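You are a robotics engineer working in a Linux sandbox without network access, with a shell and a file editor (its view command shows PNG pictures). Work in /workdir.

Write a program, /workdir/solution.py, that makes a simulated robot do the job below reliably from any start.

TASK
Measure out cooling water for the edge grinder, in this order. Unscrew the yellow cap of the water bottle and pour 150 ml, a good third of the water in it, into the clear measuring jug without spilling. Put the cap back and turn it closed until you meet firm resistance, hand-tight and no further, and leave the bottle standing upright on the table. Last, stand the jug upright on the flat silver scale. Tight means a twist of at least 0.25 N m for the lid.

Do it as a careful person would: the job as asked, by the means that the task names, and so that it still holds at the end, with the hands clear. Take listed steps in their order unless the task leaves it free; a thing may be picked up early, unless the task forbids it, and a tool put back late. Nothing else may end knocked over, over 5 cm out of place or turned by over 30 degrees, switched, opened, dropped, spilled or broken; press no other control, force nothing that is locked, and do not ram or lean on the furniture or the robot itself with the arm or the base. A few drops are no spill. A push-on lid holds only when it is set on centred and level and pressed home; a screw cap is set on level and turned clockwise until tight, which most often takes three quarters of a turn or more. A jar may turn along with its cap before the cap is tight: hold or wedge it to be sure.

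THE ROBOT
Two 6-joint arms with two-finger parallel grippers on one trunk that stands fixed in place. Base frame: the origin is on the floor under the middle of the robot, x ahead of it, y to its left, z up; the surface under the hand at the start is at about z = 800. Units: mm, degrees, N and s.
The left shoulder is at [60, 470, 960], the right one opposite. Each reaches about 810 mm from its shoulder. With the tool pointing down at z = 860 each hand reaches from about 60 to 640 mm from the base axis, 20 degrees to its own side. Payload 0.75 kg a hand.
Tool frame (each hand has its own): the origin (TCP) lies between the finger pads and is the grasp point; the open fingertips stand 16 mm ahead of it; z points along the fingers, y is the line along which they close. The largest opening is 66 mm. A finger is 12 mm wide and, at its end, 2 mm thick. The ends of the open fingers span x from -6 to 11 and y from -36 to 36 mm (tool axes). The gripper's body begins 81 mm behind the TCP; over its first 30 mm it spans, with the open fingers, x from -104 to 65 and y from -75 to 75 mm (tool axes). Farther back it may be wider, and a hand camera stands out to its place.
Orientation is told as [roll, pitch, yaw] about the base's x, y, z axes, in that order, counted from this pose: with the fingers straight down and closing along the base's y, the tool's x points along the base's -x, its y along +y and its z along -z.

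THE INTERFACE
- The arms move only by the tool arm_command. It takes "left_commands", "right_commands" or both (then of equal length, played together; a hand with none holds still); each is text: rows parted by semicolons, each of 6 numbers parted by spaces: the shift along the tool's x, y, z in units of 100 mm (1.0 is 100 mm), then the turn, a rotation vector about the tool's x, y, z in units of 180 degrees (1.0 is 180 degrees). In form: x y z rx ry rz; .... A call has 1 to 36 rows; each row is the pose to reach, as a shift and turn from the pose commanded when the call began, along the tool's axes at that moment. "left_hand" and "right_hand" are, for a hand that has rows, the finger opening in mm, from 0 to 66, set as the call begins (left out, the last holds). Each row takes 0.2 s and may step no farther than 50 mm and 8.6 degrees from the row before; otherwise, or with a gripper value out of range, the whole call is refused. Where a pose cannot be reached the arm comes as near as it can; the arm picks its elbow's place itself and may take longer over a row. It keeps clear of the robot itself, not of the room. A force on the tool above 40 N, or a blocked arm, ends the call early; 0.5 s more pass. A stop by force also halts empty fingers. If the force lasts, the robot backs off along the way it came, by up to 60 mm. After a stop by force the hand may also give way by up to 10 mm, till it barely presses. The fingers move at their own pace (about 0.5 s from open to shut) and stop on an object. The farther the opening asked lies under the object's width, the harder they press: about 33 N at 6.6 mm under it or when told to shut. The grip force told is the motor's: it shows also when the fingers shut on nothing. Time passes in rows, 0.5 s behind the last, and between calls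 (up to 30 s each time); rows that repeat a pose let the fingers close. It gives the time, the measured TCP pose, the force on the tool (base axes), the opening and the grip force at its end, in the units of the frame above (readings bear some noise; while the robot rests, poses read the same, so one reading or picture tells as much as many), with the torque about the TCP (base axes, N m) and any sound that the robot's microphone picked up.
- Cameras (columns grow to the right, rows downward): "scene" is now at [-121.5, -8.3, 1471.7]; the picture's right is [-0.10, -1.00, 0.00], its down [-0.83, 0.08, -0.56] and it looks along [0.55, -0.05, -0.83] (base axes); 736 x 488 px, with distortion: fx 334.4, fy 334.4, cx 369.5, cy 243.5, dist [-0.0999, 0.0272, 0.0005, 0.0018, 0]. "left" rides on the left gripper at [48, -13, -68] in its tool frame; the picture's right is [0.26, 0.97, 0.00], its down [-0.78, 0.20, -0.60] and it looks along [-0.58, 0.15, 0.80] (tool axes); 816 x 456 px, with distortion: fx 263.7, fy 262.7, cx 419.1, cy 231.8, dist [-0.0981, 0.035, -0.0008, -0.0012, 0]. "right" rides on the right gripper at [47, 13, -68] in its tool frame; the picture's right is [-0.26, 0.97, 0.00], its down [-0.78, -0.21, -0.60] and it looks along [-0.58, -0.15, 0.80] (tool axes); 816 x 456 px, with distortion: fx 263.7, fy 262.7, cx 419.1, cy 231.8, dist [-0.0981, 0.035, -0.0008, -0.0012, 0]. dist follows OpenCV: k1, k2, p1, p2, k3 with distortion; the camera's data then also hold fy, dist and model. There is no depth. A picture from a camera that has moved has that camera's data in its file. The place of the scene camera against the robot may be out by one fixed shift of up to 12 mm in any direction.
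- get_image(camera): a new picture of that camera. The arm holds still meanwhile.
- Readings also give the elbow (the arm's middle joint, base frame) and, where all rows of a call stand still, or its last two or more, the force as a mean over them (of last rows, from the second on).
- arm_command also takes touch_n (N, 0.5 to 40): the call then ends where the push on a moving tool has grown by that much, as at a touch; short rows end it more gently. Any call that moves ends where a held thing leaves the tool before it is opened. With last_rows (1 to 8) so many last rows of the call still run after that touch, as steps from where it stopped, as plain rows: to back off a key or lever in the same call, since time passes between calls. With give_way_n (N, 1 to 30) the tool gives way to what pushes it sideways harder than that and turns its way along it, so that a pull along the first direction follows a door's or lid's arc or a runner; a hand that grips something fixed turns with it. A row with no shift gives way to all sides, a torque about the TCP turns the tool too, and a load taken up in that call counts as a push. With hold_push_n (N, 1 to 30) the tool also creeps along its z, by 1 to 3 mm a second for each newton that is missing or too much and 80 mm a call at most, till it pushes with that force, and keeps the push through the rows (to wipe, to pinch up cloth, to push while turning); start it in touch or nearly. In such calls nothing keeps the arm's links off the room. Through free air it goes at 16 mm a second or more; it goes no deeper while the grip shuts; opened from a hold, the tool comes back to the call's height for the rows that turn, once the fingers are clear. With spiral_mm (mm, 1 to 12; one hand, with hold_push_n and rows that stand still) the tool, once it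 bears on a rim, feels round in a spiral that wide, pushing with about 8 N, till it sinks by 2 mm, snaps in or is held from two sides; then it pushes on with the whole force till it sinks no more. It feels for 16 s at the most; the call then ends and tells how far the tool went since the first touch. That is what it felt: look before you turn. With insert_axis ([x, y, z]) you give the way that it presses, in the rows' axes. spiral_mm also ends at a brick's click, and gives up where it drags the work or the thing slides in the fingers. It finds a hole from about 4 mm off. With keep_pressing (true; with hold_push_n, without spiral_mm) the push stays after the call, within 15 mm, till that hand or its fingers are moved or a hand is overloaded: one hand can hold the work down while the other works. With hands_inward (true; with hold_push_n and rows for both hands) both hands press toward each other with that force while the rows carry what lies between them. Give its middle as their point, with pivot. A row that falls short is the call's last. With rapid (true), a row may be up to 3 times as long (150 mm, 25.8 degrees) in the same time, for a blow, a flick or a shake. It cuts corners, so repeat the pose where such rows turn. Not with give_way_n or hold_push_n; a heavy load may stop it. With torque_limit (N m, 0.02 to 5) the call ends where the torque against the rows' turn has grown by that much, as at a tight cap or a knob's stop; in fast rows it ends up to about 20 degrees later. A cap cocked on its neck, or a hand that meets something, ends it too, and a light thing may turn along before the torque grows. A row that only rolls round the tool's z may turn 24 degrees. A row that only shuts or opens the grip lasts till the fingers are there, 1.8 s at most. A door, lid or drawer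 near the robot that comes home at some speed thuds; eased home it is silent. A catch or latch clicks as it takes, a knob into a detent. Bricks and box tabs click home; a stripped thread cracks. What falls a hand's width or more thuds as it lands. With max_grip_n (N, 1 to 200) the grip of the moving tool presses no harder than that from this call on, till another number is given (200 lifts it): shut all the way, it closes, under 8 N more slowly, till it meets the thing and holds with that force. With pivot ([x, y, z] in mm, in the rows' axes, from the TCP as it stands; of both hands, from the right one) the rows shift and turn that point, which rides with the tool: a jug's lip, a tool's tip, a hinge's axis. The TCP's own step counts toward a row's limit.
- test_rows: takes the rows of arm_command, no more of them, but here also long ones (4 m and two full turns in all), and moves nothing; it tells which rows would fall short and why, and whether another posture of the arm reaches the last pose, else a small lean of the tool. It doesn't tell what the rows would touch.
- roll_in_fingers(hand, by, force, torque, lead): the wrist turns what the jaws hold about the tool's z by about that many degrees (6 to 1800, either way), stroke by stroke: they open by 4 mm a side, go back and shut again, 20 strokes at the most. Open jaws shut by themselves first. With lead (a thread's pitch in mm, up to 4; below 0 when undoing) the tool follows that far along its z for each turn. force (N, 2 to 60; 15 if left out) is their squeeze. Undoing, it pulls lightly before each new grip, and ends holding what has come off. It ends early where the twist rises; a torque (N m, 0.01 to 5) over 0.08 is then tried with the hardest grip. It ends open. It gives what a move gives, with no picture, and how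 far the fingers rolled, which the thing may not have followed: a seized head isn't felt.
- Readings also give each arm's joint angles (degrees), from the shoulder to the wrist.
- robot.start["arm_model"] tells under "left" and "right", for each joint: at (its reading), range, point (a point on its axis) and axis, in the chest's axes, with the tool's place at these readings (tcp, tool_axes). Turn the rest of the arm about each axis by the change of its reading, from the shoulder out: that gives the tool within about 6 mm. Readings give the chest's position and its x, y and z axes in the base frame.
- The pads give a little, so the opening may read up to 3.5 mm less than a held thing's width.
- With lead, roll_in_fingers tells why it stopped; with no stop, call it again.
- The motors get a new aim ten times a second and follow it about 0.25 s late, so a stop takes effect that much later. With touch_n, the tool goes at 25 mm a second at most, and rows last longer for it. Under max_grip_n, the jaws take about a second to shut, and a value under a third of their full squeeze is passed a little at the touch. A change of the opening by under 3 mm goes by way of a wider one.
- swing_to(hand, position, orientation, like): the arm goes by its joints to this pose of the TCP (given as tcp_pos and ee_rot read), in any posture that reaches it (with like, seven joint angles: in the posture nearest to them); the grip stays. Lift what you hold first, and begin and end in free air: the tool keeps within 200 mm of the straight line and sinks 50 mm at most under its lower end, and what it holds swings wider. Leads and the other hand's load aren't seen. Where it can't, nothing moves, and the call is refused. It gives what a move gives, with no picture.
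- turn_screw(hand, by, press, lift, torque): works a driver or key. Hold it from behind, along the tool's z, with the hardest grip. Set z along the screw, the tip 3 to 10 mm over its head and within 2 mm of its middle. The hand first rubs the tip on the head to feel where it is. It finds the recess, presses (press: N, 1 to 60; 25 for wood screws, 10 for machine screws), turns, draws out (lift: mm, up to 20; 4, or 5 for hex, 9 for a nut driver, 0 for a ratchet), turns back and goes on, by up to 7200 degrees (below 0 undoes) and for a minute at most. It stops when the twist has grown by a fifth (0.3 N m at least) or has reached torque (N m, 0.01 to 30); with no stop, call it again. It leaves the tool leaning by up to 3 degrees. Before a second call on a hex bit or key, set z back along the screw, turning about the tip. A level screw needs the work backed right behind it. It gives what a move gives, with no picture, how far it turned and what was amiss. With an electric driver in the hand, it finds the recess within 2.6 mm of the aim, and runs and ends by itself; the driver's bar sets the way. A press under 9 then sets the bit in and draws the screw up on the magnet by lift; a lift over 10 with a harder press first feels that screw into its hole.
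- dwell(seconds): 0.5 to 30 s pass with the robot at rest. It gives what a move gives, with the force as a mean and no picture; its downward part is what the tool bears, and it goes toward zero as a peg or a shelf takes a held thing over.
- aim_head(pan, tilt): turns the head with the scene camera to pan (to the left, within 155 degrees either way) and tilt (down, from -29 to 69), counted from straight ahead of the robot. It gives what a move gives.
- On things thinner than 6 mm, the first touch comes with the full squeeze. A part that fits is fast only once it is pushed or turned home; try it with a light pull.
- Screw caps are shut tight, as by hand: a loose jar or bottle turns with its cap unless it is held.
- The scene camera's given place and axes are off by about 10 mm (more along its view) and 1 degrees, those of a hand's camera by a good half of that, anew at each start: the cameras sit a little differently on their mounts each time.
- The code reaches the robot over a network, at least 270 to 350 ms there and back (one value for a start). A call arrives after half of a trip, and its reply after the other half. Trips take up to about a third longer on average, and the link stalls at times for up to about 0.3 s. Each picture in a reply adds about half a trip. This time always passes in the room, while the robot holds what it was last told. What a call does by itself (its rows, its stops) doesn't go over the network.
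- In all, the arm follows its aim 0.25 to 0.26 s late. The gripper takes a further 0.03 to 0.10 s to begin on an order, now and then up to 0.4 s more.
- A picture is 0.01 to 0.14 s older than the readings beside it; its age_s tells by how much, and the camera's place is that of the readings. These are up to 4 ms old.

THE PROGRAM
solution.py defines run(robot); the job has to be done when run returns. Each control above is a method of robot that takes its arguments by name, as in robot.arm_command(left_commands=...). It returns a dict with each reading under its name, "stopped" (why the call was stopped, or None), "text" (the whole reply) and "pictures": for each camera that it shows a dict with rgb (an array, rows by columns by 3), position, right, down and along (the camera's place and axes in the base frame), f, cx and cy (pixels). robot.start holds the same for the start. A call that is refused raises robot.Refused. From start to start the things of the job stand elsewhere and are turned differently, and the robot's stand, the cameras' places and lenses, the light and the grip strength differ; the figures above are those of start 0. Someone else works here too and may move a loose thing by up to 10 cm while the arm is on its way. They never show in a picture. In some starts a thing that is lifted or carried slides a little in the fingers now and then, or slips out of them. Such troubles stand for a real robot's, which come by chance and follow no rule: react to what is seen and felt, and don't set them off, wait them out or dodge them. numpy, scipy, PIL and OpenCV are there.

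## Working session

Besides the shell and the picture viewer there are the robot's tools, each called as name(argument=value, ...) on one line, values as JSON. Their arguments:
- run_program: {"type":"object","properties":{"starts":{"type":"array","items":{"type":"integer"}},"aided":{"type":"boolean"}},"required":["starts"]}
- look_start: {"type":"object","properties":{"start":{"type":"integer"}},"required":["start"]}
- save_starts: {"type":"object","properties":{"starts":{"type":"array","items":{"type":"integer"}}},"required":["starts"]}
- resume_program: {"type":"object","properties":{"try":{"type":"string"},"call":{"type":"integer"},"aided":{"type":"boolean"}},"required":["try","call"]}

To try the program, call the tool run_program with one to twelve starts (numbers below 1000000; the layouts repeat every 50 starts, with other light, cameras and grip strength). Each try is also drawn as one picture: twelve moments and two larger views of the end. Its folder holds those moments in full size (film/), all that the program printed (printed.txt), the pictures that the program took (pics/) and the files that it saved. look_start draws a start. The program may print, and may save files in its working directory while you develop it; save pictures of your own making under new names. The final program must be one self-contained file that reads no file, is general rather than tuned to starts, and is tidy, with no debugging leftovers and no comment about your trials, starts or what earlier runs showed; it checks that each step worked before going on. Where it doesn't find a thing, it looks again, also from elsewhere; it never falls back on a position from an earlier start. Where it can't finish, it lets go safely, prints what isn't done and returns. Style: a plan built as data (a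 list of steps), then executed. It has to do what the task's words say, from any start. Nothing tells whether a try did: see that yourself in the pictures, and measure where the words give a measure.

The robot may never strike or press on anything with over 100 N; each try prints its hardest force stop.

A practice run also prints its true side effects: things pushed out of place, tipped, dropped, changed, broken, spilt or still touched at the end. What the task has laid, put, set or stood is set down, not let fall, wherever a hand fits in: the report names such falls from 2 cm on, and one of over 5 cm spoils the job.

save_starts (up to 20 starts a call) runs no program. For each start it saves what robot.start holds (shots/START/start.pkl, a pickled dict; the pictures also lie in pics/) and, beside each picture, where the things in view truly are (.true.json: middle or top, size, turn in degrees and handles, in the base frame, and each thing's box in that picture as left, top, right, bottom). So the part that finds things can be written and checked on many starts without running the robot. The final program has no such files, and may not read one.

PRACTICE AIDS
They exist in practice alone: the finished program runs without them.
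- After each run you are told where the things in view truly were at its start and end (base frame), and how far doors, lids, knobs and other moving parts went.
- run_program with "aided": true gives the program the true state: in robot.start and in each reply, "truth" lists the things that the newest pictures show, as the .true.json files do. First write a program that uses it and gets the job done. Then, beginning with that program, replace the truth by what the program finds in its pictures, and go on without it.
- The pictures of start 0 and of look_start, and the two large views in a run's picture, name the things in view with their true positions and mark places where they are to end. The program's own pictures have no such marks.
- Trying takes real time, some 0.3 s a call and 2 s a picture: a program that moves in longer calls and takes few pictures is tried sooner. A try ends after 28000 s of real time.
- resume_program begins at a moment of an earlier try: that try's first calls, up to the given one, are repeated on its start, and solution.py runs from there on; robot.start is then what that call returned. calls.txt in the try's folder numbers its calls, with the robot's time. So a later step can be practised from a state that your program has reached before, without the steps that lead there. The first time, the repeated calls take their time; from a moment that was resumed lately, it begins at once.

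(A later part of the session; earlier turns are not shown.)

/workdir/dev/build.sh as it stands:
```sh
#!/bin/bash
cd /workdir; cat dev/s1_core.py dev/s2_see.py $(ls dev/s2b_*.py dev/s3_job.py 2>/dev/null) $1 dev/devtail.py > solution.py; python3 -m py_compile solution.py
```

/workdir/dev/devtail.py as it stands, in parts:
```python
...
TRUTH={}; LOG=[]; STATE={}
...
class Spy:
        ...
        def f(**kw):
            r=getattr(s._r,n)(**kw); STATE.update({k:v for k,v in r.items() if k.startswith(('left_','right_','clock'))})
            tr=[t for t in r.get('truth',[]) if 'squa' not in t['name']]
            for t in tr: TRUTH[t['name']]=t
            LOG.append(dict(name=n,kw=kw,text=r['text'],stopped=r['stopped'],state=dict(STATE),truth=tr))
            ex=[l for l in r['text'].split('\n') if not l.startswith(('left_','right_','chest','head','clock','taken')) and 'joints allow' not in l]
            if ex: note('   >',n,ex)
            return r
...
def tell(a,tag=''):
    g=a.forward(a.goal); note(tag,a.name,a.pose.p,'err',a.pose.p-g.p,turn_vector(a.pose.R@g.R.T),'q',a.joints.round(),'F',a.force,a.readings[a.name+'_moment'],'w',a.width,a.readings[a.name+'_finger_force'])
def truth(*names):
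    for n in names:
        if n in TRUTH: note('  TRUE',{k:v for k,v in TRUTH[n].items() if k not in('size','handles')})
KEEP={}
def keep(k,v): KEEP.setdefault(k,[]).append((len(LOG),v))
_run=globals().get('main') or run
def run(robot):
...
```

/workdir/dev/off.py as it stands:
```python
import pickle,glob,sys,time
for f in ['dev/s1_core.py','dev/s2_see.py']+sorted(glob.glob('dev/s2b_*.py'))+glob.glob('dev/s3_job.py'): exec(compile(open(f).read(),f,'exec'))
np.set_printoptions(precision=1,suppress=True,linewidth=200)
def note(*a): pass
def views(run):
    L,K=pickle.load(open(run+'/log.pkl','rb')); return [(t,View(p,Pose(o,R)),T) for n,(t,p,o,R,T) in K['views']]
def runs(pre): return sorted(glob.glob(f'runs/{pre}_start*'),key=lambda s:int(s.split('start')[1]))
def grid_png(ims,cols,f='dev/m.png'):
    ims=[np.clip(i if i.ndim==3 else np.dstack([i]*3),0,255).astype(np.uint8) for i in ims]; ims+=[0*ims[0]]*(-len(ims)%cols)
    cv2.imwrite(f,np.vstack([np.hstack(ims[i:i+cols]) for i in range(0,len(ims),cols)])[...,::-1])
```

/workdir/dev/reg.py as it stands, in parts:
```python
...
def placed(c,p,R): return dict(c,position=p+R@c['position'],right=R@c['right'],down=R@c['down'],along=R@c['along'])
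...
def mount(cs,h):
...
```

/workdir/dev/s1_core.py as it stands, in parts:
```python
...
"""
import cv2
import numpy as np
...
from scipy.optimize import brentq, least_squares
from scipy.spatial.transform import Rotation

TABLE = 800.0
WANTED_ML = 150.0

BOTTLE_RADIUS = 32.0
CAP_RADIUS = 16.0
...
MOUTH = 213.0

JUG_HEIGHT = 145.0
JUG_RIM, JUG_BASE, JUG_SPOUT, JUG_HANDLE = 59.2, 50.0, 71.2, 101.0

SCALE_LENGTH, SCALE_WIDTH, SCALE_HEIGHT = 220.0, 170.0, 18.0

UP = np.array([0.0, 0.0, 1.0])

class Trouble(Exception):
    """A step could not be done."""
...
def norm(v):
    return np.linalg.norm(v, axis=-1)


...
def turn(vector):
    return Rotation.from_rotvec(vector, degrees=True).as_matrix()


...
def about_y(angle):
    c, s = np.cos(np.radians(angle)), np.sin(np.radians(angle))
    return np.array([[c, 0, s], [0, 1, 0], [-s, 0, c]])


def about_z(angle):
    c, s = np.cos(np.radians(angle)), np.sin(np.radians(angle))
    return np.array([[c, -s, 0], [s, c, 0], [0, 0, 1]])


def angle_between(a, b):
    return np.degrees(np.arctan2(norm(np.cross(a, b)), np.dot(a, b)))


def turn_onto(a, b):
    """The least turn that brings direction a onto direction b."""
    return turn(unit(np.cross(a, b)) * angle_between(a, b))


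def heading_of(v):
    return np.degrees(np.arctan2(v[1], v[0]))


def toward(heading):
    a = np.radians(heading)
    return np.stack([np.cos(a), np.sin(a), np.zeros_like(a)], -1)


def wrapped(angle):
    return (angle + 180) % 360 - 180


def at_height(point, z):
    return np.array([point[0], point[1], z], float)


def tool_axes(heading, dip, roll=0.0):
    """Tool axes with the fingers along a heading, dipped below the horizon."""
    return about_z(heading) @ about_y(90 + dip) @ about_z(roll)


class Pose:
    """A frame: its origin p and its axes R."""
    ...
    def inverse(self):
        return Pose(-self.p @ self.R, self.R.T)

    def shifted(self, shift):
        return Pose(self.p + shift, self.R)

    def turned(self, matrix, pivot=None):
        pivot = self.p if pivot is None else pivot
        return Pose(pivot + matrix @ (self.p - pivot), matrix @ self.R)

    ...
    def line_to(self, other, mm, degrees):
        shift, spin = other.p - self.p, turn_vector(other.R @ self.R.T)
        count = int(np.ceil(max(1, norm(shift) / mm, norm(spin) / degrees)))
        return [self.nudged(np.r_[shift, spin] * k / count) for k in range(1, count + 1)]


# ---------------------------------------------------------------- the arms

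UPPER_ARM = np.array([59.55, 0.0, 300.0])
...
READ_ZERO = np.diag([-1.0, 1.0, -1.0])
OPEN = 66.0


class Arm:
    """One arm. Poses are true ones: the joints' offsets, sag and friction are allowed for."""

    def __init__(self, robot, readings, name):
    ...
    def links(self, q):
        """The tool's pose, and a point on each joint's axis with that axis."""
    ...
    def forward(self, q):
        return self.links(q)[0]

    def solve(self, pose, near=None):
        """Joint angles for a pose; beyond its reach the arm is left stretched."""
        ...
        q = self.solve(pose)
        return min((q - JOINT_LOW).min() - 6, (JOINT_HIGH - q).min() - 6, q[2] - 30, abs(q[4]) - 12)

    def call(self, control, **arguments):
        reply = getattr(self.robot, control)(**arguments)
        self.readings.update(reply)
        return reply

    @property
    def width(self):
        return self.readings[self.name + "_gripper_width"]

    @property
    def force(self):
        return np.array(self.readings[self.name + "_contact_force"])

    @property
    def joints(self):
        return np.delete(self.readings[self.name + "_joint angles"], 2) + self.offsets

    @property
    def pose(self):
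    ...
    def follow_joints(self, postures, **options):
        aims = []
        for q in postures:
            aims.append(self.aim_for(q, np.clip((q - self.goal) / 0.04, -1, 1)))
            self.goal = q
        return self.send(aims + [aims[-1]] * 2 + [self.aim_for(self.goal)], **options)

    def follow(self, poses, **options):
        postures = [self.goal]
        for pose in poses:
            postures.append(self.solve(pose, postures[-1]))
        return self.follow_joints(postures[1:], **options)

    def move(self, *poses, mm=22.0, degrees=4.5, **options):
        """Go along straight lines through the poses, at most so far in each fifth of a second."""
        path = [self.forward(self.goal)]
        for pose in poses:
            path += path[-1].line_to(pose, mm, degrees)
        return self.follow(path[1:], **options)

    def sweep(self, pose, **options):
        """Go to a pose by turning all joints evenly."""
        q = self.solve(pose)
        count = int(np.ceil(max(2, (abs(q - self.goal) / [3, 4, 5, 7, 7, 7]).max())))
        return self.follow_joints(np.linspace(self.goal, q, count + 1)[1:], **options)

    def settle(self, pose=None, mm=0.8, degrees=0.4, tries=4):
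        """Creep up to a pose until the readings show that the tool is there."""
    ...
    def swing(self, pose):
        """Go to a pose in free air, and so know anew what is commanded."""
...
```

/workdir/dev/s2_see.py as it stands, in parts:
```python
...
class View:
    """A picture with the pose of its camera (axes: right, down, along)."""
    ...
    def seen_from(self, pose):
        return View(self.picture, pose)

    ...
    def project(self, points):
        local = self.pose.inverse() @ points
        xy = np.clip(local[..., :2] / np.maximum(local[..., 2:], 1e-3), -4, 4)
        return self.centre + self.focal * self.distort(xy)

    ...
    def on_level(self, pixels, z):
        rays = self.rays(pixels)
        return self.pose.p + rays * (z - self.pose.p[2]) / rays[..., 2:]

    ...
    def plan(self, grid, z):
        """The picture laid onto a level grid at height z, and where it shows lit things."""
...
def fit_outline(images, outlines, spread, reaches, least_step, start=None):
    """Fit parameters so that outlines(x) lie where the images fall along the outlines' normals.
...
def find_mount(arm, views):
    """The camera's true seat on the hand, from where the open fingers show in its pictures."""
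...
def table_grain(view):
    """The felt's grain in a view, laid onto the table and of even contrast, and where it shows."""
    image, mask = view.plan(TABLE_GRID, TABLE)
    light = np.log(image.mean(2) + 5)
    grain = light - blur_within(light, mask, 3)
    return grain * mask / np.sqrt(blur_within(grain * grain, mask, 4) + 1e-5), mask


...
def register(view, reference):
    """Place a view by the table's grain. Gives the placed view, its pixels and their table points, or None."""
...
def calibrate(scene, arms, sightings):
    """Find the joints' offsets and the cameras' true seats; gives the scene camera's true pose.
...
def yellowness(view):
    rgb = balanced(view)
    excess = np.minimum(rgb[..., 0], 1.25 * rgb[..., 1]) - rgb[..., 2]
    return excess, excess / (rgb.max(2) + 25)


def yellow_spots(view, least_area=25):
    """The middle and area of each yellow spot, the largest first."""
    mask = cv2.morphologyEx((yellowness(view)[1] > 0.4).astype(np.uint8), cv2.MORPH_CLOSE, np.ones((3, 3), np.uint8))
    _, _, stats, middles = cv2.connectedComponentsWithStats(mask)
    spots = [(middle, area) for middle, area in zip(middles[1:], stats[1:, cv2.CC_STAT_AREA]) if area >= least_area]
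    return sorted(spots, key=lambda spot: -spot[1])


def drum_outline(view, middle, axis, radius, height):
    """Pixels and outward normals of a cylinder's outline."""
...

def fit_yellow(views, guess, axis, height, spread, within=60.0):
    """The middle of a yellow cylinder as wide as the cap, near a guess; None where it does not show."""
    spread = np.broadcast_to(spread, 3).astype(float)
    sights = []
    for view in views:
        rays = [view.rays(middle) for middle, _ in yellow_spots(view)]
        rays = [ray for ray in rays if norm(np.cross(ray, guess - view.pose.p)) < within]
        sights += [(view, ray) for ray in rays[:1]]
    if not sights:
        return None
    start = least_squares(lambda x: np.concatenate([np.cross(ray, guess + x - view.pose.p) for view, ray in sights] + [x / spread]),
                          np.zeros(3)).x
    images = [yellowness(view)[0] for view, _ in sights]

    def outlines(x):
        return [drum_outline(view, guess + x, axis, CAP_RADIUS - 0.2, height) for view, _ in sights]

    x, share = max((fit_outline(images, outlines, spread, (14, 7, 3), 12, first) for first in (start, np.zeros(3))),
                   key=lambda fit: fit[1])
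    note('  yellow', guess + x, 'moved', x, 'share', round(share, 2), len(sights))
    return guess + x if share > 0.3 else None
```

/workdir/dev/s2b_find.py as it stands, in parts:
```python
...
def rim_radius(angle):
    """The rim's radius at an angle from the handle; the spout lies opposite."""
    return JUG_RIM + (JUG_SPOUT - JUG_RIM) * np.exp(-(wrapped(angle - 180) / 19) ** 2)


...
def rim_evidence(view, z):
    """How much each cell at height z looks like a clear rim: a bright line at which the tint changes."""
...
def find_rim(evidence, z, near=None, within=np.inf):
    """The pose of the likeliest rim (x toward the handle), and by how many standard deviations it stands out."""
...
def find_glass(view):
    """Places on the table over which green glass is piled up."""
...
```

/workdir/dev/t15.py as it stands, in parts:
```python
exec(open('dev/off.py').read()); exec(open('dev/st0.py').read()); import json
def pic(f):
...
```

View /workdir/dev/m.png

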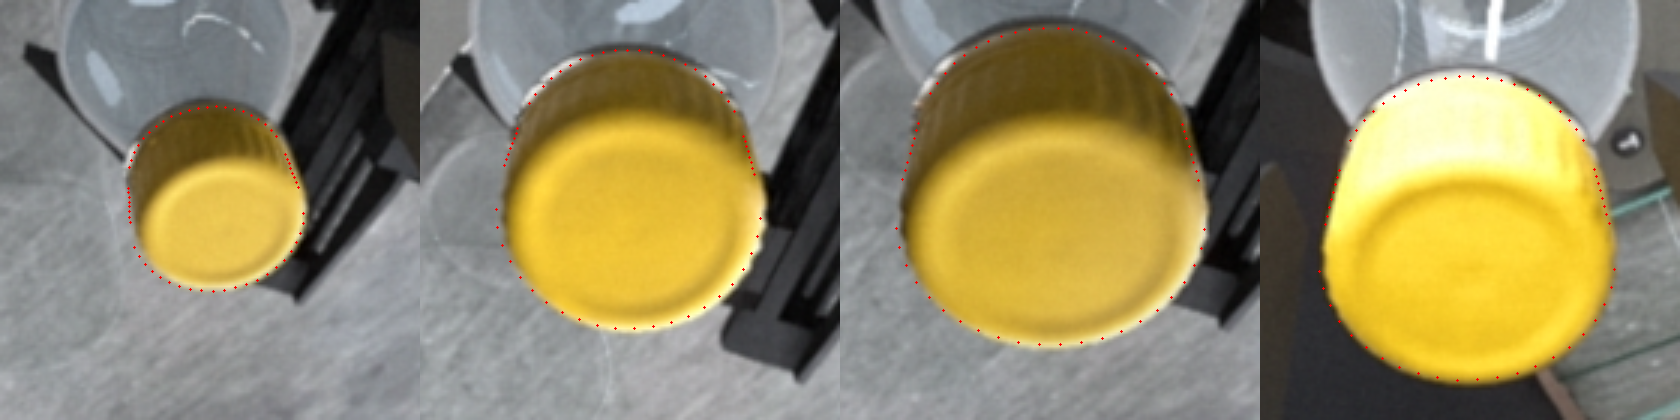

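```bash
cd /workdir && python3 - <<'E'
s=open('dev/s1_core.py').read()
a=s.index("BOTTLE_RADIUS = 32.0"); b=s.index("JUG_HEIGHT =")
s=s[:a]+'''BOTTLE_RADIUS, MOUTH_RADIUS, MOUTH = 32.0, 11.0, 213.0
YELLOW_RADIUS = 15.5
RING, CAP, RING_AND_CAP = (197.6, 202.4), (203.0, 213.8), (197.6, 213.8)  # from and to, above the bottle's base
THREAD_PITCH, THREAD_TURN = 3.0, 270.0

'''+s[b:]
s=s.replace("SCALE_HEIGHT = 220.0, 170.0, 18.0\n","SCALE_HEIGHT = 220.0, 170.0, 18.0\nPAN = np.array([18.0, 0.0, 0.0])\n")
s=s.replace("JUG_HEIGHT = 145.0","JUG_HEIGHT = 145.5")
s=s.replace('''# ---------------------------------------------------------------- the arms
''','''def placed(balls, pose):
    """Balls (rows of x, y, z and radius) that ride with a pose."""
    return np.column_stack([pose @ balls[:, :3], balls[:, 3]])


def gap(some, others):
    return (cdist(some[:, :3], others[:, :3]) - some[:, 3:] - others[:, 3]).min()


# ---------------------------------------------------------------- the arms
''')
s=s.replace("from scipy.spatial.transform","from scipy.spatial.distance import cdist\nfrom scipy.spatial.transform")
s=s.replace('''OPEN = 66.0
''','''OPEN = 66.0
FINGER_BALLS = np.array([[4.0, 3, 10, 7], [2, 8, -8, 13], [0, 13, -30, 19], [0, 15, -58, 22]])
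HAND_BALLS = np.array([[0.0, y, -98, 23] for y in range(-56, 57, 28)]
                      + [[50, 0, -82, 26], [-45, 0, -105, 25], [-86, -18, -114, 31], [-86, 18, -114, 31],
                         [0, 0, -140, 36], [0, 0, -180, 36]])
''')
s=s.replace('''    def call(self, control''','''    def balls(self, q, width=OPEN):
        """The room that the hand and the forearm take up."""
        tool, points, _ = self.links(q)
        finger = FINGER_BALLS + [0, width / 2, 0, 0]
        forearm = np.column_stack([np.linspace(points[2], points[3], 8), np.full(8, 38)])
        return np.vstack([placed(np.vstack([finger, finger * [1, -1, 1, 1], HAND_BALLS]), tool), forearm])

    def facing(self, target, eye):
        """The pose in which the camera is at eye and sees the target past the fingers."""
        axes = tool_axes(heading_of(target - eye), angle_between(target - eye, UP) - 82)
        return Pose(eye - axes @ self.mount.p, axes)

    def call(self, control''')
s=s.replace('''    def sweep(self, pose, **options):
        """Go to a pose by turning all joints evenly."""
        q = self.solve(pose)
        count = int(np.ceil(max(2, (abs(q - self.goal) / [3, 4, 5, 7, 7, 7]).max())))
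        return self.follow_joints(np.linspace(self.goal, q, count + 1)[1:], **options)
''','''    def way_to(self, pose):
        """The postures that lead to a pose when all joints turn evenly."""
        q = self.solve(pose)
        count = int(np.ceil(max(2, (abs(q - self.goal) / [3, 4, 5, 7, 7, 7]).max())))
        return np.linspace(self.goal, q, count + 1)[1:]

    def sweep(self, pose, **options):
        return self.follow_joints(self.way_to(pose), **options)

    def screw(self, angle, pitch=0.0, degrees=8.0):
        """Roll about the tool's axis, and advance along it as a thread would."""
        start = self.forward(self.goal)
        angles = np.linspace(0, angle, int(abs(angle) / degrees) + 2)[1:]
        return self.follow([start @ Pose([0, 0, pitch * a / 360], about_z(a)) for a in angles])
''')
s=s.replace('''    @property
    def joints(self):''','''    @property
    def moment(self):
        return np.array(self.readings[self.name + "_moment"])

    @property
    def joints(self):''')
open('dev/s1_core.py','w').write(s)

s=open('dev/s2_see.py').read()
a=s.index("def fit_yellow")
s=s[:a]+'''def fit_yellow(views, bottle, part, spread, within=40.0, least=0.35):
    """The bottle's pose, shifted so that a yellow part of it lies where the views show it; None if they don't."""
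    guess, axis = bottle @ [0, 0, np.mean(part)], bottle.R[:, 2]
    spread = np.broadcast_to(spread, 3).astype(float)
    sights = []
    for view in views:
        rays = [view.rays(middle) for middle, _ in yellow_spots(view)]
        misses = [norm(np.cross(ray, guess - view.pose.p)) for ray in rays]
        if rays and min(misses) < within:
            sights.append((view, rays[np.argmin(misses)]))
    if not sights:
        note('  yellow: no sights')
        return None
    start = least_squares(lambda x: np.concatenate([np.cross(ray, guess + x - view.pose.p) for view, ray in sights] + [x / spread]),
                          np.zeros(3)).x
    images = [yellowness(view)[0] for view, _ in sights]

    def outlines(x):
        return [drum_outline(view, guess + x, axis, YELLOW_RADIUS, np.ptp(part)) for view, _ in sights]

    x, share = max((fit_outline(images, outlines, spread, (14, 7, 3), 10, first) for first in (start, np.zeros(3))),
                   key=lambda fit: fit[1])
    note('  yellow', part, guess + x, 'moved', x, 'share', round(share, 2), len(sights))
    return bottle.shifted(x) if share > least else None


'''
open('dev/s2_see.py','w').write(s)
E
cat > dev/s3_job.py <<'E'
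# ---------------------------------------------------------------- what is known of the room

BOTTLE_BALLS = np.array([[0.0, 0, z, 33] for z in range(20, 141, 15)] + [[0, 0, 160, 27], [0, 0, 180, 18], [0, 0, 202, 16]])
JUG_BALLS = np.array([[*(toward(a) * np.interp(z, [0, 125, 145], [JUG_BASE, JUG_RIM - 1, rim_radius(a)]) + z * UP), 2]
                      for z in (25, 55, 85, 115, 130, 145) for a in range(0, 360, 10)]
                     + [[x, 0, z, 12] for x in (70, JUG_HANDLE - 12) for z in range(42, 119, 19)])
RESTS = {"left": Pose([280, 400, 1180], tool_axes(-18, 65)), "right": Pose([280, -400, 1180], tool_axes(18, 65))}


class Job:
    """The robot, and where the things are. The bottle's and the jug's poses are those of their bases."""

    def __init__(self, robot):
        self.robot = robot
        readings = dict(robot.start)
        self.left, self.right = self.arms = [Arm(robot, readings, name) for name in ("left", "right")]
        self.eye = self.scale = self.jug = self.stand = None
        self.glass = np.zeros((0, 4))
        self.bottle_hold = self.cap_hold = self.jug_hold = None
        self.station = None
        self.poured = 0.0

    @property
    def bottle(self):
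        return self.left.pose @ self.bottle_hold if self.bottle_hold else self.stand

    def holding(self, bottle):
        """The left hand's pose that gives the bottle this pose."""
        return bottle @ self.bottle_hold.inverse()

    def look(self, pictures=1):
        taken = [self.robot.get_image(camera="scene")["pictures"]["scene"] for _ in range(pictures)]
        return View(dict(taken[0], rgb=np.mean([picture["rgb"] for picture in taken], 0)), self.eye)

    def obstacles(self, arm, but=""):
        other = self.left if arm is self.right else self.right
        things = [("bottle", BOTTLE_BALLS, self.bottle), ("jug", JUG_BALLS, self.jug)]
        return np.vstack([self.glass, other.balls(other.joints)]
                         + [placed(balls, pose) for name, balls, pose in things if pose and name != but])

    def room(self, arm, poses, but="", width=OPEN, load=np.zeros((0, 4))):
        """The least gap that an arm and its load leave in these poses; far below zero where it cannot reach them."""
        slack = min(arm.slack(pose) for pose in poses)
        if slack < 0:
            return slack - 1000
        taken = [np.vstack([arm.balls(arm.solve(pose), width), placed(load, pose)]) for pose in poses]
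        return gap(np.vstack(taken), self.obstacles(arm, but))

    def rest(self, arm):
        arm.sweep(RESTS[arm.name])


# ---------------------------------------------------------------- finding the things

SURVEY = [(25, 380, 1170, -20, 70, -25), (45, 480, 1150, 15, 85, 40), (62, 420, 1130, 20, 55, -10), (45, 330, 1120, 0, 100, 0)]
JUG_VIEWS = [(25, 35), (0, 45), (-25, 30), (20, 55), (-20, 50), (0, 25), (45, 25), (12, 30), (-12, 38)]


def survey_with(arm):
    """Pictures of the table from four postures, each with its joint readings."""
    taken = []
    for heading, reach, z, lean, dip, roll in SURVEY:
        axes = about_z(heading * arm.side) @ turn([-lean * arm.side, 0, 0]) @ tool_axes(0, dip, roll * arm.side)
        arm.sweep(Pose(at_height(arm.shoulder + toward(heading * arm.side) * reach, z), axes))
        taken.append((arm.look(), arm.solve(arm.pose, arm.joints)))
    arm.mount = find_mount(arm, [view for view, _ in taken])
    return taken


def find_bottle(job, views):
    """The pose of the bottle, standing closed on the table, or None."""
    for view in views:
        for middle, _ in yellow_spots(view):
            guess = Pose(at_height(view.on_level(middle, TABLE + np.mean(RING_AND_CAP)), TABLE))
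            if norm(guess.p - job.left.shoulder) < 780:
                found = fit_yellow([view], guess, RING_AND_CAP, [20, 20, 0.01], within=10, least=0.45)
                if found:
                    return found
    return None


def look_for_jug(job, arm, expected, evidence=()):
    """Look at the jug from one place after another, until its rim stands out clearly."""
    evidence, rim = list(evidence), expected + JUG_HEIGHT * UP
    for bearing, rise in JUG_VIEWS:
        direction = about_z(heading_of(arm.shoulder - rim) + arm.side * bearing) @ about_y(-rise)[:, 0]
        poses = [arm.facing(rim, rim + distance * direction) for distance in range(260, 600, 40)]
        around = job.obstacles(arm)
        poses = (pose for pose in poses if arm.slack(pose) > 0 and pose.p[2] > 1070
                 and gap(np.vstack([arm.balls(q) for q in arm.way_to(pose)]), around) > 30)
        pose = next(poses, None)
        if not pose:
            continue
        arm.sweep(pose)
        evidence.append(rim_evidence(arm.look(), rim[2]))
        if len(evidence) >= 3:
            found, score = find_rim(evidence, rim[2])
            note('  jug', (bearing, rise), found.p, heading_of(found.R[:, 0]), 'score', score)
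            if score > (8 if norm(found.p - rim) < 15 else 10):
                return found.shifted(-JUG_HEIGHT * UP)
    raise Trouble("the jug is not to be seen")


def find_things(job):
    for arm in job.arms:
        arm.swing(Pose([300, -480 * arm.side, 1160], tool_axes(0, 90)))
    job.robot.aim_head(pan=3, tilt=47)
    scene = job.look(pictures=2)
    grain = table_grain(scene)
    taken, sightings = [], []
    for arm in job.arms:
        for view, joints in survey_with(arm):
            taken.append((arm, view, joints))
            placing = register(view.seen_from(arm.forward(joints) @ arm.mount), grain)
            if placing:
                view, pixels, points = placing
                some = np.linspace(0, len(pixels) - 1, 40).astype(int)
                sightings.append((arm, joints, view.rays(pixels[some]) @ view.pose.R, scene.project(points[some])))
        job.rest(arm)
        if sum(sighting[0] is arm for sighting in sightings) < 2:
            raise Trouble(f"the {arm.name} camera does not recognise the table")
    job.eye = calibrate(scene, job.arms, sightings)
    views = [scene.seen_from(job.eye)] + [view.seen_from(arm.forward(q + arm.offsets) @ arm.mount) for arm, view, q in taken]
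    job.glass = np.array([[x, y, TABLE + z, 16] for x, y, _ in find_glass(views[0]) for z in (60, 115, 165)]).reshape(-1, 4)
    job.scale = next(filter(None, map(find_scale, views)), None)
    job.stand = find_bottle(job, [job.look()] + views)
    if not job.scale or not job.stand:
        raise Trouble(f"the {'bottle' if job.scale else 'scale'} is not to be seen")
    evidence = [rim_evidence(view, TABLE + JUG_HEIGHT) for view in views]
    rim, score = find_rim(evidence, TABLE + JUG_HEIGHT)
    job.jug = rim.shifted(-JUG_HEIGHT * UP)
    if score < 11:
        job.jug = look_for_jug(job, job.right, job.jug.p)
        job.rest(job.right)
    note('found', job.stand.p, job.jug.p, heading_of(job.jug.R[:, 0]), score, job.scale.p)


# ---------------------------------------------------------------- the bottle

GRIP_HEIGHT, GRIP_DEPTH = 100.0, 13.0
BOTTLE_GRASP = Pose([GRIP_DEPTH, 0, GRIP_HEIGHT], tool_axes(0, 0))
FULL_WEIGHT, NEWTON_PER_ML = 4.3, 0.00981


def best_side(job, place):
    """An upright bottle's pose at a place, turned to where the left hand best gets at it, and the room there."""
    options = []
    for veer in range(-100, 101, 10):
        bottle = Pose(place, about_z(heading_of(place - job.left.shoulder) + veer))
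        room = job.room(job.left, [bottle.shifted(z * UP) @ BOTTLE_GRASP for z in (0, 60, 120, 185)], but="bottle")
        options.append((min(room, 20) - 0.1 * abs(veer), bottle, room))
    return max(options, key=lambda option: option[0])[1:]


def close_in_on_bottle(job):
    """Bring the open left fingers round the cap; False if the bottle is no longer where it was."""
    arm = job.left
    job.stand, room = best_side(job, job.stand.p)
    if room < 0:
        raise Trouble("there is no room to take the bottle")
    axes = job.stand.R @ tool_axes(0, 50)
    watch = Pose(job.stand @ [0, 0, MOUTH] - 65 * axes[:, 2], axes)
    arm.sweep(watch.shifted(40 * UP), grip=OPEN)
    views = []
    for pose in (lambda: watch, lambda: job.stand.shifted(118 * UP) @ BOTTLE_GRASP):
        arm.move(pose(), mm=10)
        views.append(arm.look())
        seen = fit_yellow(views, job.stand, RING_AND_CAP, [20, 20, 1], within=25)
        if not seen or norm(seen.p - job.stand.p) > 15:
            arm.move(watch, watch.shifted(60 * UP))
            return False
        job.stand = Pose(at_height(seen.p, TABLE), seen.R)
    return True


def take_bottle(job):
    arm = job.left
    for _ in range(5):
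        if close_in_on_bottle(job):
            grasp = job.stand @ BOTTLE_GRASP
            arm.move(grasp.shifted(85 * UP), mm=8)
            arm.settle(mm=1.5, tries=2)
            arm.move(grasp, mm=7)
            arm.grip(0)
            tell(arm, 'grip'); arm.look(); truth('water bottle')
            if 48 < arm.width < 62:
                job.bottle_hold, arm.load = arm.pose.inverse() @ job.stand, FULL_WEIGHT
                arm.move(grasp.shifted(15 * UP), mm=3)
                if arm.width > 48:
                    return
                job.bottle_hold, arm.load = None, 0.0
            arm.grip(OPEN)
            arm.move(grasp.shifted(220 * UP), mm=10)
        job.rest(arm)
        job.stand = find_bottle(job, [job.look(), arm.look(), job.right.look()])
        if not job.stand:
            raise Trouble("the bottle is not to be seen standing on the table")
    raise Trouble("the bottle could not be taken")


def carry_bottle(job, bottle):
    """Carry the upright bottle to a pose, over whatever is in the way."""
    arm = job.left
    here, there = arm.forward(arm.goal), job.holding(bottle)
    load = placed(BOTTLE_BALLS, job.bottle_hold)
    for z in range(int(max(here.p[2], there.p[2])), 1140, 15):
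        lifted = [Pose(at_height(pose.p, z), pose.R) for pose in (here, there)]
        if job.room(arm, lifted[0].line_to(lifted[1], 25, 10), "bottle", load=load) > 30:
            break
    arm.move(*lifted, there, mm=14)
    if arm.width < 45:
        raise Trouble("the bottle slipped out of the fingers")


def present_bottle(job):
    """Hold the bottle upright where the right hand can work on it from above."""
    if not job.station:
        places = [np.array([x, y, z]) for z in (900.0, 925.0) for y in (-140, -110, -170) for x in (270, 240, 210, 310)]
        poses = [Pose(place, about_z(heading_of(place - job.left.shoulder))) for place in places]
        load = placed(BOTTLE_BALLS, job.bottle_hold)
        job.station = max(poses, key=lambda pose: min(35, job.room(job.left, [job.holding(pose)], "bottle", load=load)))
    carry_bottle(job, job.station)
    tell(job.left, 'station'); job.left.look(); truth('water bottle', 'lid')


def note_neck(job, seen):
    """Allow for the bottle's lean and slide in the fingers, now that its neck has been seen."""
    bottle = job.bottle
    grip, neck = bottle @ [0, 0, GRIP_HEIGHT], seen @ [0, 0, CAP[0]]
    bottle = bottle.turned(turn_onto(bottle.R[:, 2], neck - grip), grip)
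    job.bottle_hold = job.left.pose.inverse() @ bottle.shifted(neck - bottle @ [0, 0, CAP[0]])
    note('neck', neck, 'base', job.bottle.p, 'axis', job.bottle.R[:, 2] * 57.3)


# ---------------------------------------------------------------- the cap

CAP_GRASP = 213.0
STROKE = 160.0


def over_bottle(job, height, roll):
    """The right hand's pose on the bottle's axis, pointing down at it."""
    bottle = job.bottle
    place = bottle @ [0, 0, height]
    axes = tool_axes(heading_of(place - job.right.shoulder), 90, roll + job.right.offsets[5])
    return Pose(place, turn_onto(UP, bottle.R[:, 2]) @ axes)


def grip_cap(job, roll):
    """Centre the right hand on the cap as seen from two sides, and close on it at this roll."""
    arm = job.right
    taken = []
    for height, angle in ((MOUTH + 40, 0), (MOUTH + 24, roll)):
        arm.sweep(over_bottle(job, height, angle), grip=52)
        view = arm.look()
        taken.append((view, job.left.pose.inverse() @ view.pose))
        seen = fit_yellow([view.seen_from(job.left.pose @ pose) for view, pose in taken], job.bottle, RING_AND_CAP, 15)
        if not seen:
            raise Trouble("the cap is not to be seen on the bottle")
        note_neck(job, seen)
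    arm.move(over_bottle(job, CAP_GRASP, roll), mm=4)
    arm.settle(over_bottle(job, CAP_GRASP, roll))
    tell(arm, 'at cap')
    arm.grip(0)
    tell(arm, 'cap'); arm.look(); truth('water bottle', 'lid')
    if not 26 < arm.width < 35:
        raise Trouble("the fingers missed the cap")


def regrip_cap(job, roll):
    arm = job.right
    arm.grip(46)
    arm.screw(roll + arm.offsets[5] - arm.goal[5])
    arm.settle()
    arm.grip(0)


def unscrew_cap(job):
    arm = job.right
    present_bottle(job)
    arm.sweep(over_bottle(job, MOUTH + 60, 0))
    grip_cap(job, STROKE)
    for _ in range(4):
        arm.screw(-20, THREAD_PITCH, degrees=3)
        arm.screw(20 - 2 * STROKE, THREAD_PITCH)
        seat, before = arm.forward(arm.goal), job.bottle.inverse() @ arm.pose
        tell(arm, 'unscrewed'); tell(job.left)
        arm.move(seat @ Pose([0, 0, -14]), mm=2)
        if arm.width > 26 and (job.bottle.inverse() @ arm.pose.p)[2] > before.p[2] + 8:
            job.cap_hold = before.inverse() @ Pose([0, 0, THREAD_PITCH * 2 * STROKE / 360])
            arm.move(seat @ Pose([0, 0, -45]), mm=6)
            v = arm.look(); fit_yellow([v], job.bottle, RING, 10); fit_yellow([v], arm.pose @ job.cap_hold, CAP, 4); truth('water bottle', 'lid')
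            job.rest(arm)
            return
        arm.move(seat, mm=3)
        regrip_cap(job, STROKE)
    raise Trouble("the cap does not come off")


def set_cap_on(job):
    """Line the held cap up with the ring on the bottle's neck, and lower it onto the thread."""
    arm = job.right
    seated = THREAD_PITCH * THREAD_TURN / 360

    def cap_at(height):
        pose = over_bottle(job, CAP_GRASP, -STROKE)
        return pose.shifted(job.bottle @ [0, 0, CAP[0] + height] - pose @ job.cap_hold @ [0, 0, CAP[0]])

    arm.sweep(over_bottle(job, MOUTH + 60, 0))
    taken = []
    for pose in (lambda: over_bottle(job, MOUTH + 45, 0), lambda: cap_at(40)):
        arm.sweep(pose())
        view = arm.look()
        taken.append((view, job.left.pose.inverse() @ view.pose))
        neck = fit_yellow([view.seen_from(job.left.pose @ pose) for view, pose in taken], job.bottle, RING, 15, within=25)
        cap = fit_yellow([view], arm.pose @ job.cap_hold, CAP, 4, within=12)
        if not neck or not cap:
            raise Trouble(f"the {'cap' if neck else 'neck'} is not to be seen")
        note_neck(job, neck)
        job.cap_hold = arm.pose.inverse() @ cap
    arm.move(cap_at(15), mm=4)
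    arm.settle(cap_at(14), mm=0.7)
    tell(arm, 'above'); arm.look(); truth('water bottle', 'lid')
    arm.move(cap_at(seated - 3), mm=1.5)
    tell(arm, 'on'); tell(job.left); arm.look(); truth('water bottle', 'lid')


def twist(job):
    """The torque between cap and bottle, as both wrists feel it."""
    return (job.right.moment[2] - job.left.moment[2]) / 2


def close_bottle(job):
    arm = job.right
    present_bottle(job)
    set_cap_on(job)
    arm.screw(190, THREAD_PITCH)
    while arm.goal[5] - arm.offsets[5] < STROKE and twist(job) < 0.38:
        arm.screw(6, THREAD_PITCH, degrees=3)
        note('twist', arm.joints[5], arm.moment[2], job.left.moment[2])
    arm.look(); truth('water bottle', 'lid')
    arm.grip(52)
    job.cap_hold = None
    arm.move(arm.forward(arm.goal) @ Pose([0, 0, -50]), mm=8)
    job.rest(arm)


# ---------------------------------------------------------------- pouring

INSIDE = ([0, 140, 192, MOUTH], [31.5, 31.5, 12, MOUTH_RADIUS])
WAITING_TILT = 45.0


def water_held(tilt):
    """The most water, in ml, that stays in the bottle at a tilt."""
    z = np.arange(0.5, MOUTH)
    radius = np.interp(z, *INSIDE)
    level = np.clip((MOUTH_RADIUS - (MOUTH - z) / np.tan(np.radians(tilt))) / radius, -1, 1)
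    return (radius ** 2 * (np.arccos(level) - level * np.sqrt(1 - level ** 2))).sum() / 1000


def pouring_way(job):
    """The bottle's pose over the jug as a function of its tilt, from the side that leaves the most room."""
    def way(heading, side, height):
        def bottle_at(tilt):
            axes = about_z(heading) @ turn([-side * tilt, 0, 0])
            back = np.interp(tilt, [0, WAITING_TILT, 60], [130, 45, 22])
            above = np.interp(tilt, [0, WAITING_TILT, 60, 68, 85], [245, 130, 62, 42, 28])
            lip = job.jug.p + (JUG_HEIGHT + height + above) * UP - back * toward(heading + 90 * side)
            return Pose(lip - axes @ [0, side * MOUTH_RADIUS, MOUTH], axes)
        return bottle_at

    options = []
    to_jug = (job.jug.p - job.left.shoulder)[:2]
    load = placed(BOTTLE_BALLS, job.bottle_hold)
    for side, veer, height in product((1, -1), (0, 15, -15, 30, -30), (0, 12, 25)):
        bottle_at = way(heading_of(to_jug) - side * np.degrees(np.arcsin(135 / norm(to_jug))) + veer, side, height)
        poses = [job.holding(bottle_at(tilt)) for tilt in (0, 15, 30, 45, 55, 62, 68, 76, 88)]
        room = job.room(job.left, poses, "bottle", job.left.width, load)
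        options.append((min(room, 14) - 0.1 * abs(veer) - 0.15 * height + 2 * side, room, bottle_at, (side, veer, height)))
    _, room, bottle_at, dbg = max(options, key=lambda option: option[0])
    note('pour way', dbg, room)
    if room < 3:
        raise Trouble("there is no room to pour")
    return bottle_at


def tilt_bottle(job, bottle_at, start, end, degrees):
    tilts = np.linspace(start, end, int(abs(end - start) / degrees) + 2)[1:]
    job.left.follow([job.holding(bottle_at(tilt)) for tilt in tilts])


def weigh(arm):
    """What the hand bears. The joints' friction fades out of the reading as the arm rests."""
    forces = [-arm.call("dwell", seconds=20)[arm.name + "_mean force"][2] for _ in range(7)]
    fading = np.exp(-20 * np.arange(6) / 38)
    note('weigh', forces, np.polyfit(fading, forces[1:], 1)[1])
    return np.polyfit(fading, forces[1:], 1)[1]


def pour_water(job):
    arm = job.left
    bottle_at = pouring_way(job)
    carry_bottle(job, bottle_at(0))
    tilt_bottle(job, bottle_at, 0, WAITING_TILT, 2)
    job.jug = look_for_jug(job, job.right, job.jug.p)
    weigh(arm)
    tilt = WAITING_TILT
    for to in (60, 66, 72, 77, 80):
        tilt_bottle(job, bottle_at, tilt, to, 0.3 if tilt > 50 else 1); tilt = to
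        arm.call('dwell', seconds=5); tell(arm, to); note('tilt', angle_between(UP, job.bottle.R[:, 2]), water_held(to)); job.right.look(); arm.look(); truth('water bottle')
        if to in (72, 80): weigh(arm); note('tilt', angle_between(UP, job.bottle.R[:, 2]))
    job.look()
    tilt_bottle(job, bottle_at, tilt, 0, 2)
    arm.load -= WANTED_ML * NEWTON_PER_ML
    job.rest(job.right)


# ---------------------------------------------------------------- putting things down

def stand_bottle(job):
    arm = job.left
    place, _ = best_side(job, job.stand.p)
    carry_bottle(job, place.shifted(25 * UP))
    arm.move(job.holding(place.shifted(-2 * UP)), mm=2)
    tell(arm, 'down'); arm.look(); truth('water bottle')
    arm.load = 0.0
    arm.move(job.holding(place.shifted(-3 * UP)), mm=0.2)
    tell(arm, 'down2'); arm.look(); truth('water bottle')
    job.stand, job.bottle_hold = place, None
    arm.grip(OPEN)
    arm.move(arm.forward(arm.goal).shifted(215 * UP), mm=8)
    job.rest(arm)
    job.stand = find_bottle(job, [job.look()]); truth('water bottle', 'lid')


RIM_OPENING, JUG_LIFT = 40.0, 30.0


def plan_carry(job, arm, jug, place):
    """The best pinch on the jug's wall for standing it on a place: its merit and the hand's poses, or None."""
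    def pinch(base, heading, side, dip):
        axes = about_z(heading) @ turn([-4 * side, 0, 0]) @ tool_axes(0, dip)
        ahead = np.interp(dip, [40, 90], [19, 0])
        return Pose(base + about_z(heading) @ [ahead, 53 * side, JUG_HEIGHT - 20], axes)

    options = []
    top = max(jug.p[2], place[2]) + JUG_LIFT
    for dip, side, veer in product((75, 60, 50, 42), (1, -1), range(-60, 61, 12)):
        heading = heading_of(jug.p - arm.shoulder) + 5 * side + veer
        if not 52 < abs(wrapped(heading + 90 * side - heading_of(jug.R[:, 0]))) < 128:
            continue
        take, put = pinch(jug.p, heading, side, dip), pinch(place, heading_of(place - arm.shoulder) + 5 * side, side, dip)
        high = [take.shifted((top - jug.p[2]) * UP), put.shifted((top - place[2]) * UP)]
        ends = [pose @ Pose([0, 0, -45]) for pose in (take.shifted(25 * UP), put.shifted(25 * UP))]
        load = placed(JUG_BALLS[::3], take.inverse() @ jug)
        room = job.room(arm, [take, put, *high, *ends], "jug", RIM_OPENING)
        if room > 8:
            room = min(room, job.room(arm, high[0].line_to(high[1], 30, 15), "jug", RIM_OPENING, load))
        if room > 8:
            options.append((min(room, 25) + 0.5 * dip - 0.1 * abs(veer), [ends[0], take, *high, put, ends[1]], (dip, side, veer)))
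    return max(options, key=lambda option: option[0], default=None)


def stand_jug(job):
    pan = job.scale @ PAN
    job.jug = look_for_jug(job, job.right, job.jug.p)
    job.rest(job.right)
    plans = [(plan, arm) for arm in job.arms for plan in [plan_carry(job, arm, job.jug, pan)] if plan]
    (_, (before, take, up, over, put, after), dbg), arm = max(plans, key=lambda plan: plan[0][0])
    note('carry', arm.name, dbg)
    arm.sweep(before @ Pose([0, 0, -70]), grip=RIM_OPENING)
    arm.move(before, take, mm=7); tell(arm); arm.look(); truth('measuring jug')
    arm.grip(0); tell(arm); arm.look(); truth('measuring jug')
    arm.load = 2.8
    arm.move(up, mm=4); tell(arm); arm.look(); job.look(); truth('measuring jug')
    arm.move(over, mm=10); tell(arm); arm.look(); truth('measuring jug')
    arm.move(put, mm=2); tell(arm); arm.look(); truth('measuring jug')
    arm.load = 0.0
    arm.move(put.shifted(-1 * UP), mm=0.2); tell(arm); arm.look(); truth('measuring jug')
    arm.grip(RIM_OPENING)
    arm.move(after, after @ Pose([0, 0, -70]), mm=8)
    job.rest(arm)
    job.look(); truth('measuring jug')


PLAN = [
    ("find the things", find_things),
    ("take the bottle", take_bottle),
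    ("unscrew the cap", unscrew_cap),
    ("pour 150 ml into the jug", pour_water),
    ("screw the cap back on", close_bottle),
    ("stand the bottle on the table", stand_bottle),
    ("stand the jug on the scale", stand_jug),
]


def run(robot):
    job = Job(robot)
    for number, (name, step) in enumerate(PLAN):
        try:
            step(job)
        except (Trouble, robot.Refused) as trouble:
            print(f"Stopped: {trouble}. Not done: " + "; ".join(name for name, _ in PLAN[number:]) + ".")
            return
E
sed -i 's/^import cv2/from itertools import product\n\nimport cv2/' dev/s1_core.py
python3 - <<'E'
s=open('dev/devtail.py').read()
s=s.replace("_run=globals()",'''def _enc(x):
    if isinstance(x,Pose): return ('P',x.p,x.R)
    return x
def _dec(x): return Pose(x[1],x[2]) if isinstance(x,tuple) and x and isinstance(x[0],str) and x[0]=='P' else x
def _dump(job): return [{k:_enc(v) for k,v in o.__dict__.items() if k not in('robot','readings','left','right','arms') and not callable(v) and not isinstance(v,Arm)} for o in[job]+job.arms]
if 'PLAN' in globals():
    def _wrap(n,f):
        def g(job):
            if 'RESUME' in globals() and RESUME:
                import base64
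                for o,d in zip([job]+job.arms,pickle.loads(base64.b64decode(RESUME.pop()))): o.__dict__.update({k:_dec(v) for k,v in d.items()})
            keep('job',(f.__name__,pickle.dumps(_dump(job)))); note('==',n); return f(job)
        return g
    if 'FROM' in globals(): PLAN=PLAN[[f.__name__ for n,f in PLAN].index(FROM):]
    if globals().get('UPTO'): PLAN=PLAN[:[f.__name__ for n,f in PLAN].index(UPTO)+1]
    PLAN=[(n,_wrap(n,globals()[f.__name__])) for n,f in PLAN]
    _look=Arm.look
    def _l(a):
        v=_look(a); keep('views',(a.name,dict(v.picture,rgb=cv2.imencode('.png',v.rgb)[1],tool=(a.pose.p,a.pose.R),width=a.width),v.pose.p,v.pose.R,dict(TRUTH))); return v
    Arm.look=_l
_run=globals()''')
s=s.replace("if n in TRUTH: note('  TRUE',{k:v for k,v in TRUTH[n].items() if k not in('size','handles')})","if n in TRUTH: note('  TRUE',*[v if k in('name','centre','yaw','tilt','foot_top_z') else (k,v) for k,v in TRUTH[n].items() if k not in('size','handles')])")
open('dev/devtail.py','w').write(s)
s=open('dev/off.py').read()
s=s.replace("return [(t,View(p,Pose(o,R)),T) for n,(t,p,o,R,T) in K['views']]","return [(t,View(dict(p,call=n,rgb=p['rgb'] if p['rgb'].ndim==3 else cv2.imdecode(p['rgb'],1)),Pose(o,R)),T) for n,(t,p,o,R,T) in K['views']]")
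open('dev/off.py','w').write(s)
E
cat > dev/resume.py <<'E'
# usage: resume.py RUN step [upto] [extra.py] -> builds solution.py, prints the call number to resume at
import pickle,sys,base64,os
run,step=sys.argv[1:3]; upto=sys.argv[3] if len(sys.argv)>3 and sys.argv[3]!='-' else None
L,K=pickle.load(open(f'runs/{run}/log.pkl','rb')); base=len([l for l in open(f'runs/{run}/calls.txt') if l[0].isdigit()])-len(L)
n,d=[(n,d) for n,(s,d) in K['job'] if s==step][0]
open('dev/_r.py','w').write(f"\nFROM={step!r}; UPTO={upto!r}; RESUME=[{base64.b64encode(d)!r}]\n"+(open(sys.argv[4]).read() if len(sys.argv)>4 else ''))
os.system('dev/build.sh dev/_r.py'); print('resume',run,'call',n+base)
E
dev/build.sh
```

```text
(no output)
```

run_program(starts=[0], aided=true)

```text
start 0: the program ran to its end; ended at 884 s after 187 calls; force stops 0; side effects: none; picture: runs/011_start0/film.png
truly, at the start (base frame, mm): water bottle middle [448.0, 159.0, 906.0], turned 11.0 degrees; measuring jug middle [475.0, -30.0, 872.0], turned 0.0 degrees; bench scale pan top [408.0, -190.0, 818.0], turned -90.0 degrees; lid middle [448.0, 159.0, 1010.0], turned 10.0 degrees; bench scale tare button middle [304.0, -245.0, 819.0], slid to -0.0 (shut 0.0, open 2.0); bench scale middle [390.0, -190.0, 809.0], turned -90.0 degrees; top square of the stack middle [625.0, 316.0, 973.0], turned -89.0 degrees; stacked glass square middle [627.0, 315.0, 968.0], turned -90.0 degrees; stacked glass square middle [624.0, 317.0, 963.0], turned -90.0 degrees; stacked glass square middle [624.0, 316.0, 958.0], turned -90.0 degrees; stacked glass square middle [624.0, 314.0, 953.0], turned -89.0 degrees; stacked glass square middle [624.0, 315.0, 948.0], turned -89.0 degrees; stacked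 glass square middle [624.0, 316.0, 943.0], turned -89.0 degrees; stacked glass square middle [622.0, 315.0, 938.0], turned -89.0 degrees; stacked glass square middle [623.0, 316.0, 933.0], turned -89.0 degrees; tenth square from the top of the stack middle [623.0, 316.0, 928.0], turned -89.0 degrees
truly, at the end (base frame, mm): water bottle middle [447.0, 160.0, 906.0], turned 13.0 degrees; measuring jug middle [402.0, -218.0, 890.0], turned -76.0 degrees; bench scale pan top [408.0, -190.0, 818.0], turned -90.0 degrees; lid middle [447.0, 160.0, 1012.0], turned 2.0 degrees; first square of the single glass strip middle [252.0, -347.0, 802.0], turned -91.0 degrees; second square of the single glass strip middle [361.0, -349.0, 802.0], turned -91.0 degrees; bench scale tare button middle [304.0, -245.0, 819.0], slid to -0.0 (shut 0.0, open 2.0); single glass square middle [258.0, -517.0, 802.0], turned -83.0 degrees; top square of the stack middle [625.0, 316.0, 973.0], turned -89.0 degrees; stacked glass square middle [627.0, 315.0, 968.0], turned -90.0 degrees; stacked glass square middle [624.0, 317.0, 963.0], turned -90.0 degrees; third square of the single glass strip middle [470.0, -351.0, 802.0], turned -91.0 degrees; stacked glass square middle [624.0, 316.0, 958.0], turned -90.0 degrees; stacked glass square middle [624.0, 314.0, 953.0], turned -89.0 degrees; stacked glass square middle [624.0, 315.0, 948.0], turned -89.0 degrees; stacked glass square middle [624.0, 316.0, 943.0], turned -89.0 degrees
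truly, parts that move: bench scale tare button slides from 0 (shut) to 2 (open) mm: -0 at the start, -0 to -0 on the way, -0 at the end
tle [269.0, -140.0, 1005.0] -21.0 1 [898.0, 1112.0]
[149 777]   TRUE lid [268.0, -142.0, 1110.0] -31.0 1 [1103.0, 1117.0]
[152 789] == stand the bottle on the table
[155 805] down left [461.3 149.  905.3] err [ 1.8 -0.3  5.2] [-0.6 -1.2  0.3] q [ 39.  31. 128.   0. -69.   0.] F [-2.4  1.  -2. ] [-0.04, -0.09, 0.09] w 53.3 29.0
[156 805]   TRUE water bottle [444.0, 163.0, 907.0] 13.0 3 [799.0, 1016.0]
[157 808] down2 left [461.5 148.9 905.3] err [ 2.  -0.4  6.2] [-0.6 -1.1  0.3] q [ 39.  32. 128.   0. -69.   0.] F [ 1.9  0.6 -0.2] [0.0, -0.14, -0.08] w 53.3 28.4
[158 808]   TRUE water bottle [444.0, 163.0, 907.0] 13.0 2 [799.0, 1016.0]
[162 822]   yellow (197.6, 213.8) [ 449.   158.5 1005.7] moved [-2.6 -0.6  0. ] share 0.98 1
[162 822]   TRUE water bottle [447.0, 160.0, 906.0] 13.0 0 [800.0, 1013.0]
[162 822]   TRUE lid [447.0, 160.0, 1012.0] 2.0 0 [1005.0, 1018.0]
[162 822] == stand the jug on the scale
[168 835]   jug (-25, 30) [458.  -31.5 945.5] -49.42 score 14.08
[169 841] carry right (75, 1, 48)
[171 851]  right [404.7 -35.9 925.1] err [-0.2 -0.1 -0.4] [-0.1  0.  -0. ] q [ 48.  34.  67.  10.  67. -56.] F [4.6 4.2 1.1] [-0.2, 0.25, 0.07] w 39.8 0.0
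[172 851]   TRUE measuring jug [475.0, -30.0, 872.0] 0.0 0 [800.0, 945.0]
[173 854]  right [404.7 -34.6 925.8] err [-0.1  1.2  0.3] [ 0.1 -0.5  0.3] q [ 48.  34.  67.  10.  66. -56.] F [6.1 6.5 0.5] [-0.26, 0.1, 0.15] w 3.8 32.3
[174 854]   TRUE measuring jug [481.0, -49.0, 875.0] -19.0 3 [798.0, 952.0]
[175 858]  right [403.7 -34.2 975.4] err [-1.1  1.6  1.9] [ 0.5 -0.  -0.1] q [ 48.  32.  60.  10.  75. -55.] F [-5.9 -6.3 -6.7] [0.19, 0.05, -0.04] w 3.8 33.4
[177 858]   TRUE measuring jug [477.0, -50.0, 921.0] -20.0 4 [841.0, 1000.0]
[178 863]  right [ 373.2 -150.6  973.7] err [-0.1  0.7  0.2] [ 0.2 -0.2 -0.1] q [48.  9. 97. -6. 59.  6.] F [ 2.6  4.3 -1.7] [-0.22, 0.2, -0.01] w 3.8 32.9
[179 863]   TRUE measuring jug [399.0, -221.0, 915.0] -77.0 5 [834.0, 996.0]
[180 869]  right [ 374.5 -149.1  948.2] err [1.2 2.2 4.7] [ 0.5 -0.6 -0.1] q [ 48.  11. 100.  -6.  54.   7.] F [6.4 8.7 5.4] [-0.71, 0.37, -0.07] w 3.8 33.0
[181 869]   TRUE measuring jug [400.0, -220.0, 893.0] -77.0 4 [814.0, 971.0]
[182 872]  right [ 374.2 -149.2  946.9] err [0.9 2.1 4.4] [ 0.6 -0.7  0.2] q [ 48.  11. 100.  -6.  54.   6.] F [-1.8  1.2  1.1] [0.07, -0.22, 0.04] w 3.8 32.7
[183 872]   TRUE measuring jug [400.0, -221.0, 892.0] -77.0 3 [815.0, 970.0]
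[187 883]   TRUE measuring jug [402.0, -218.0, 890.0] -76.0 0 [818.0, 963.0]
cpu 18
```

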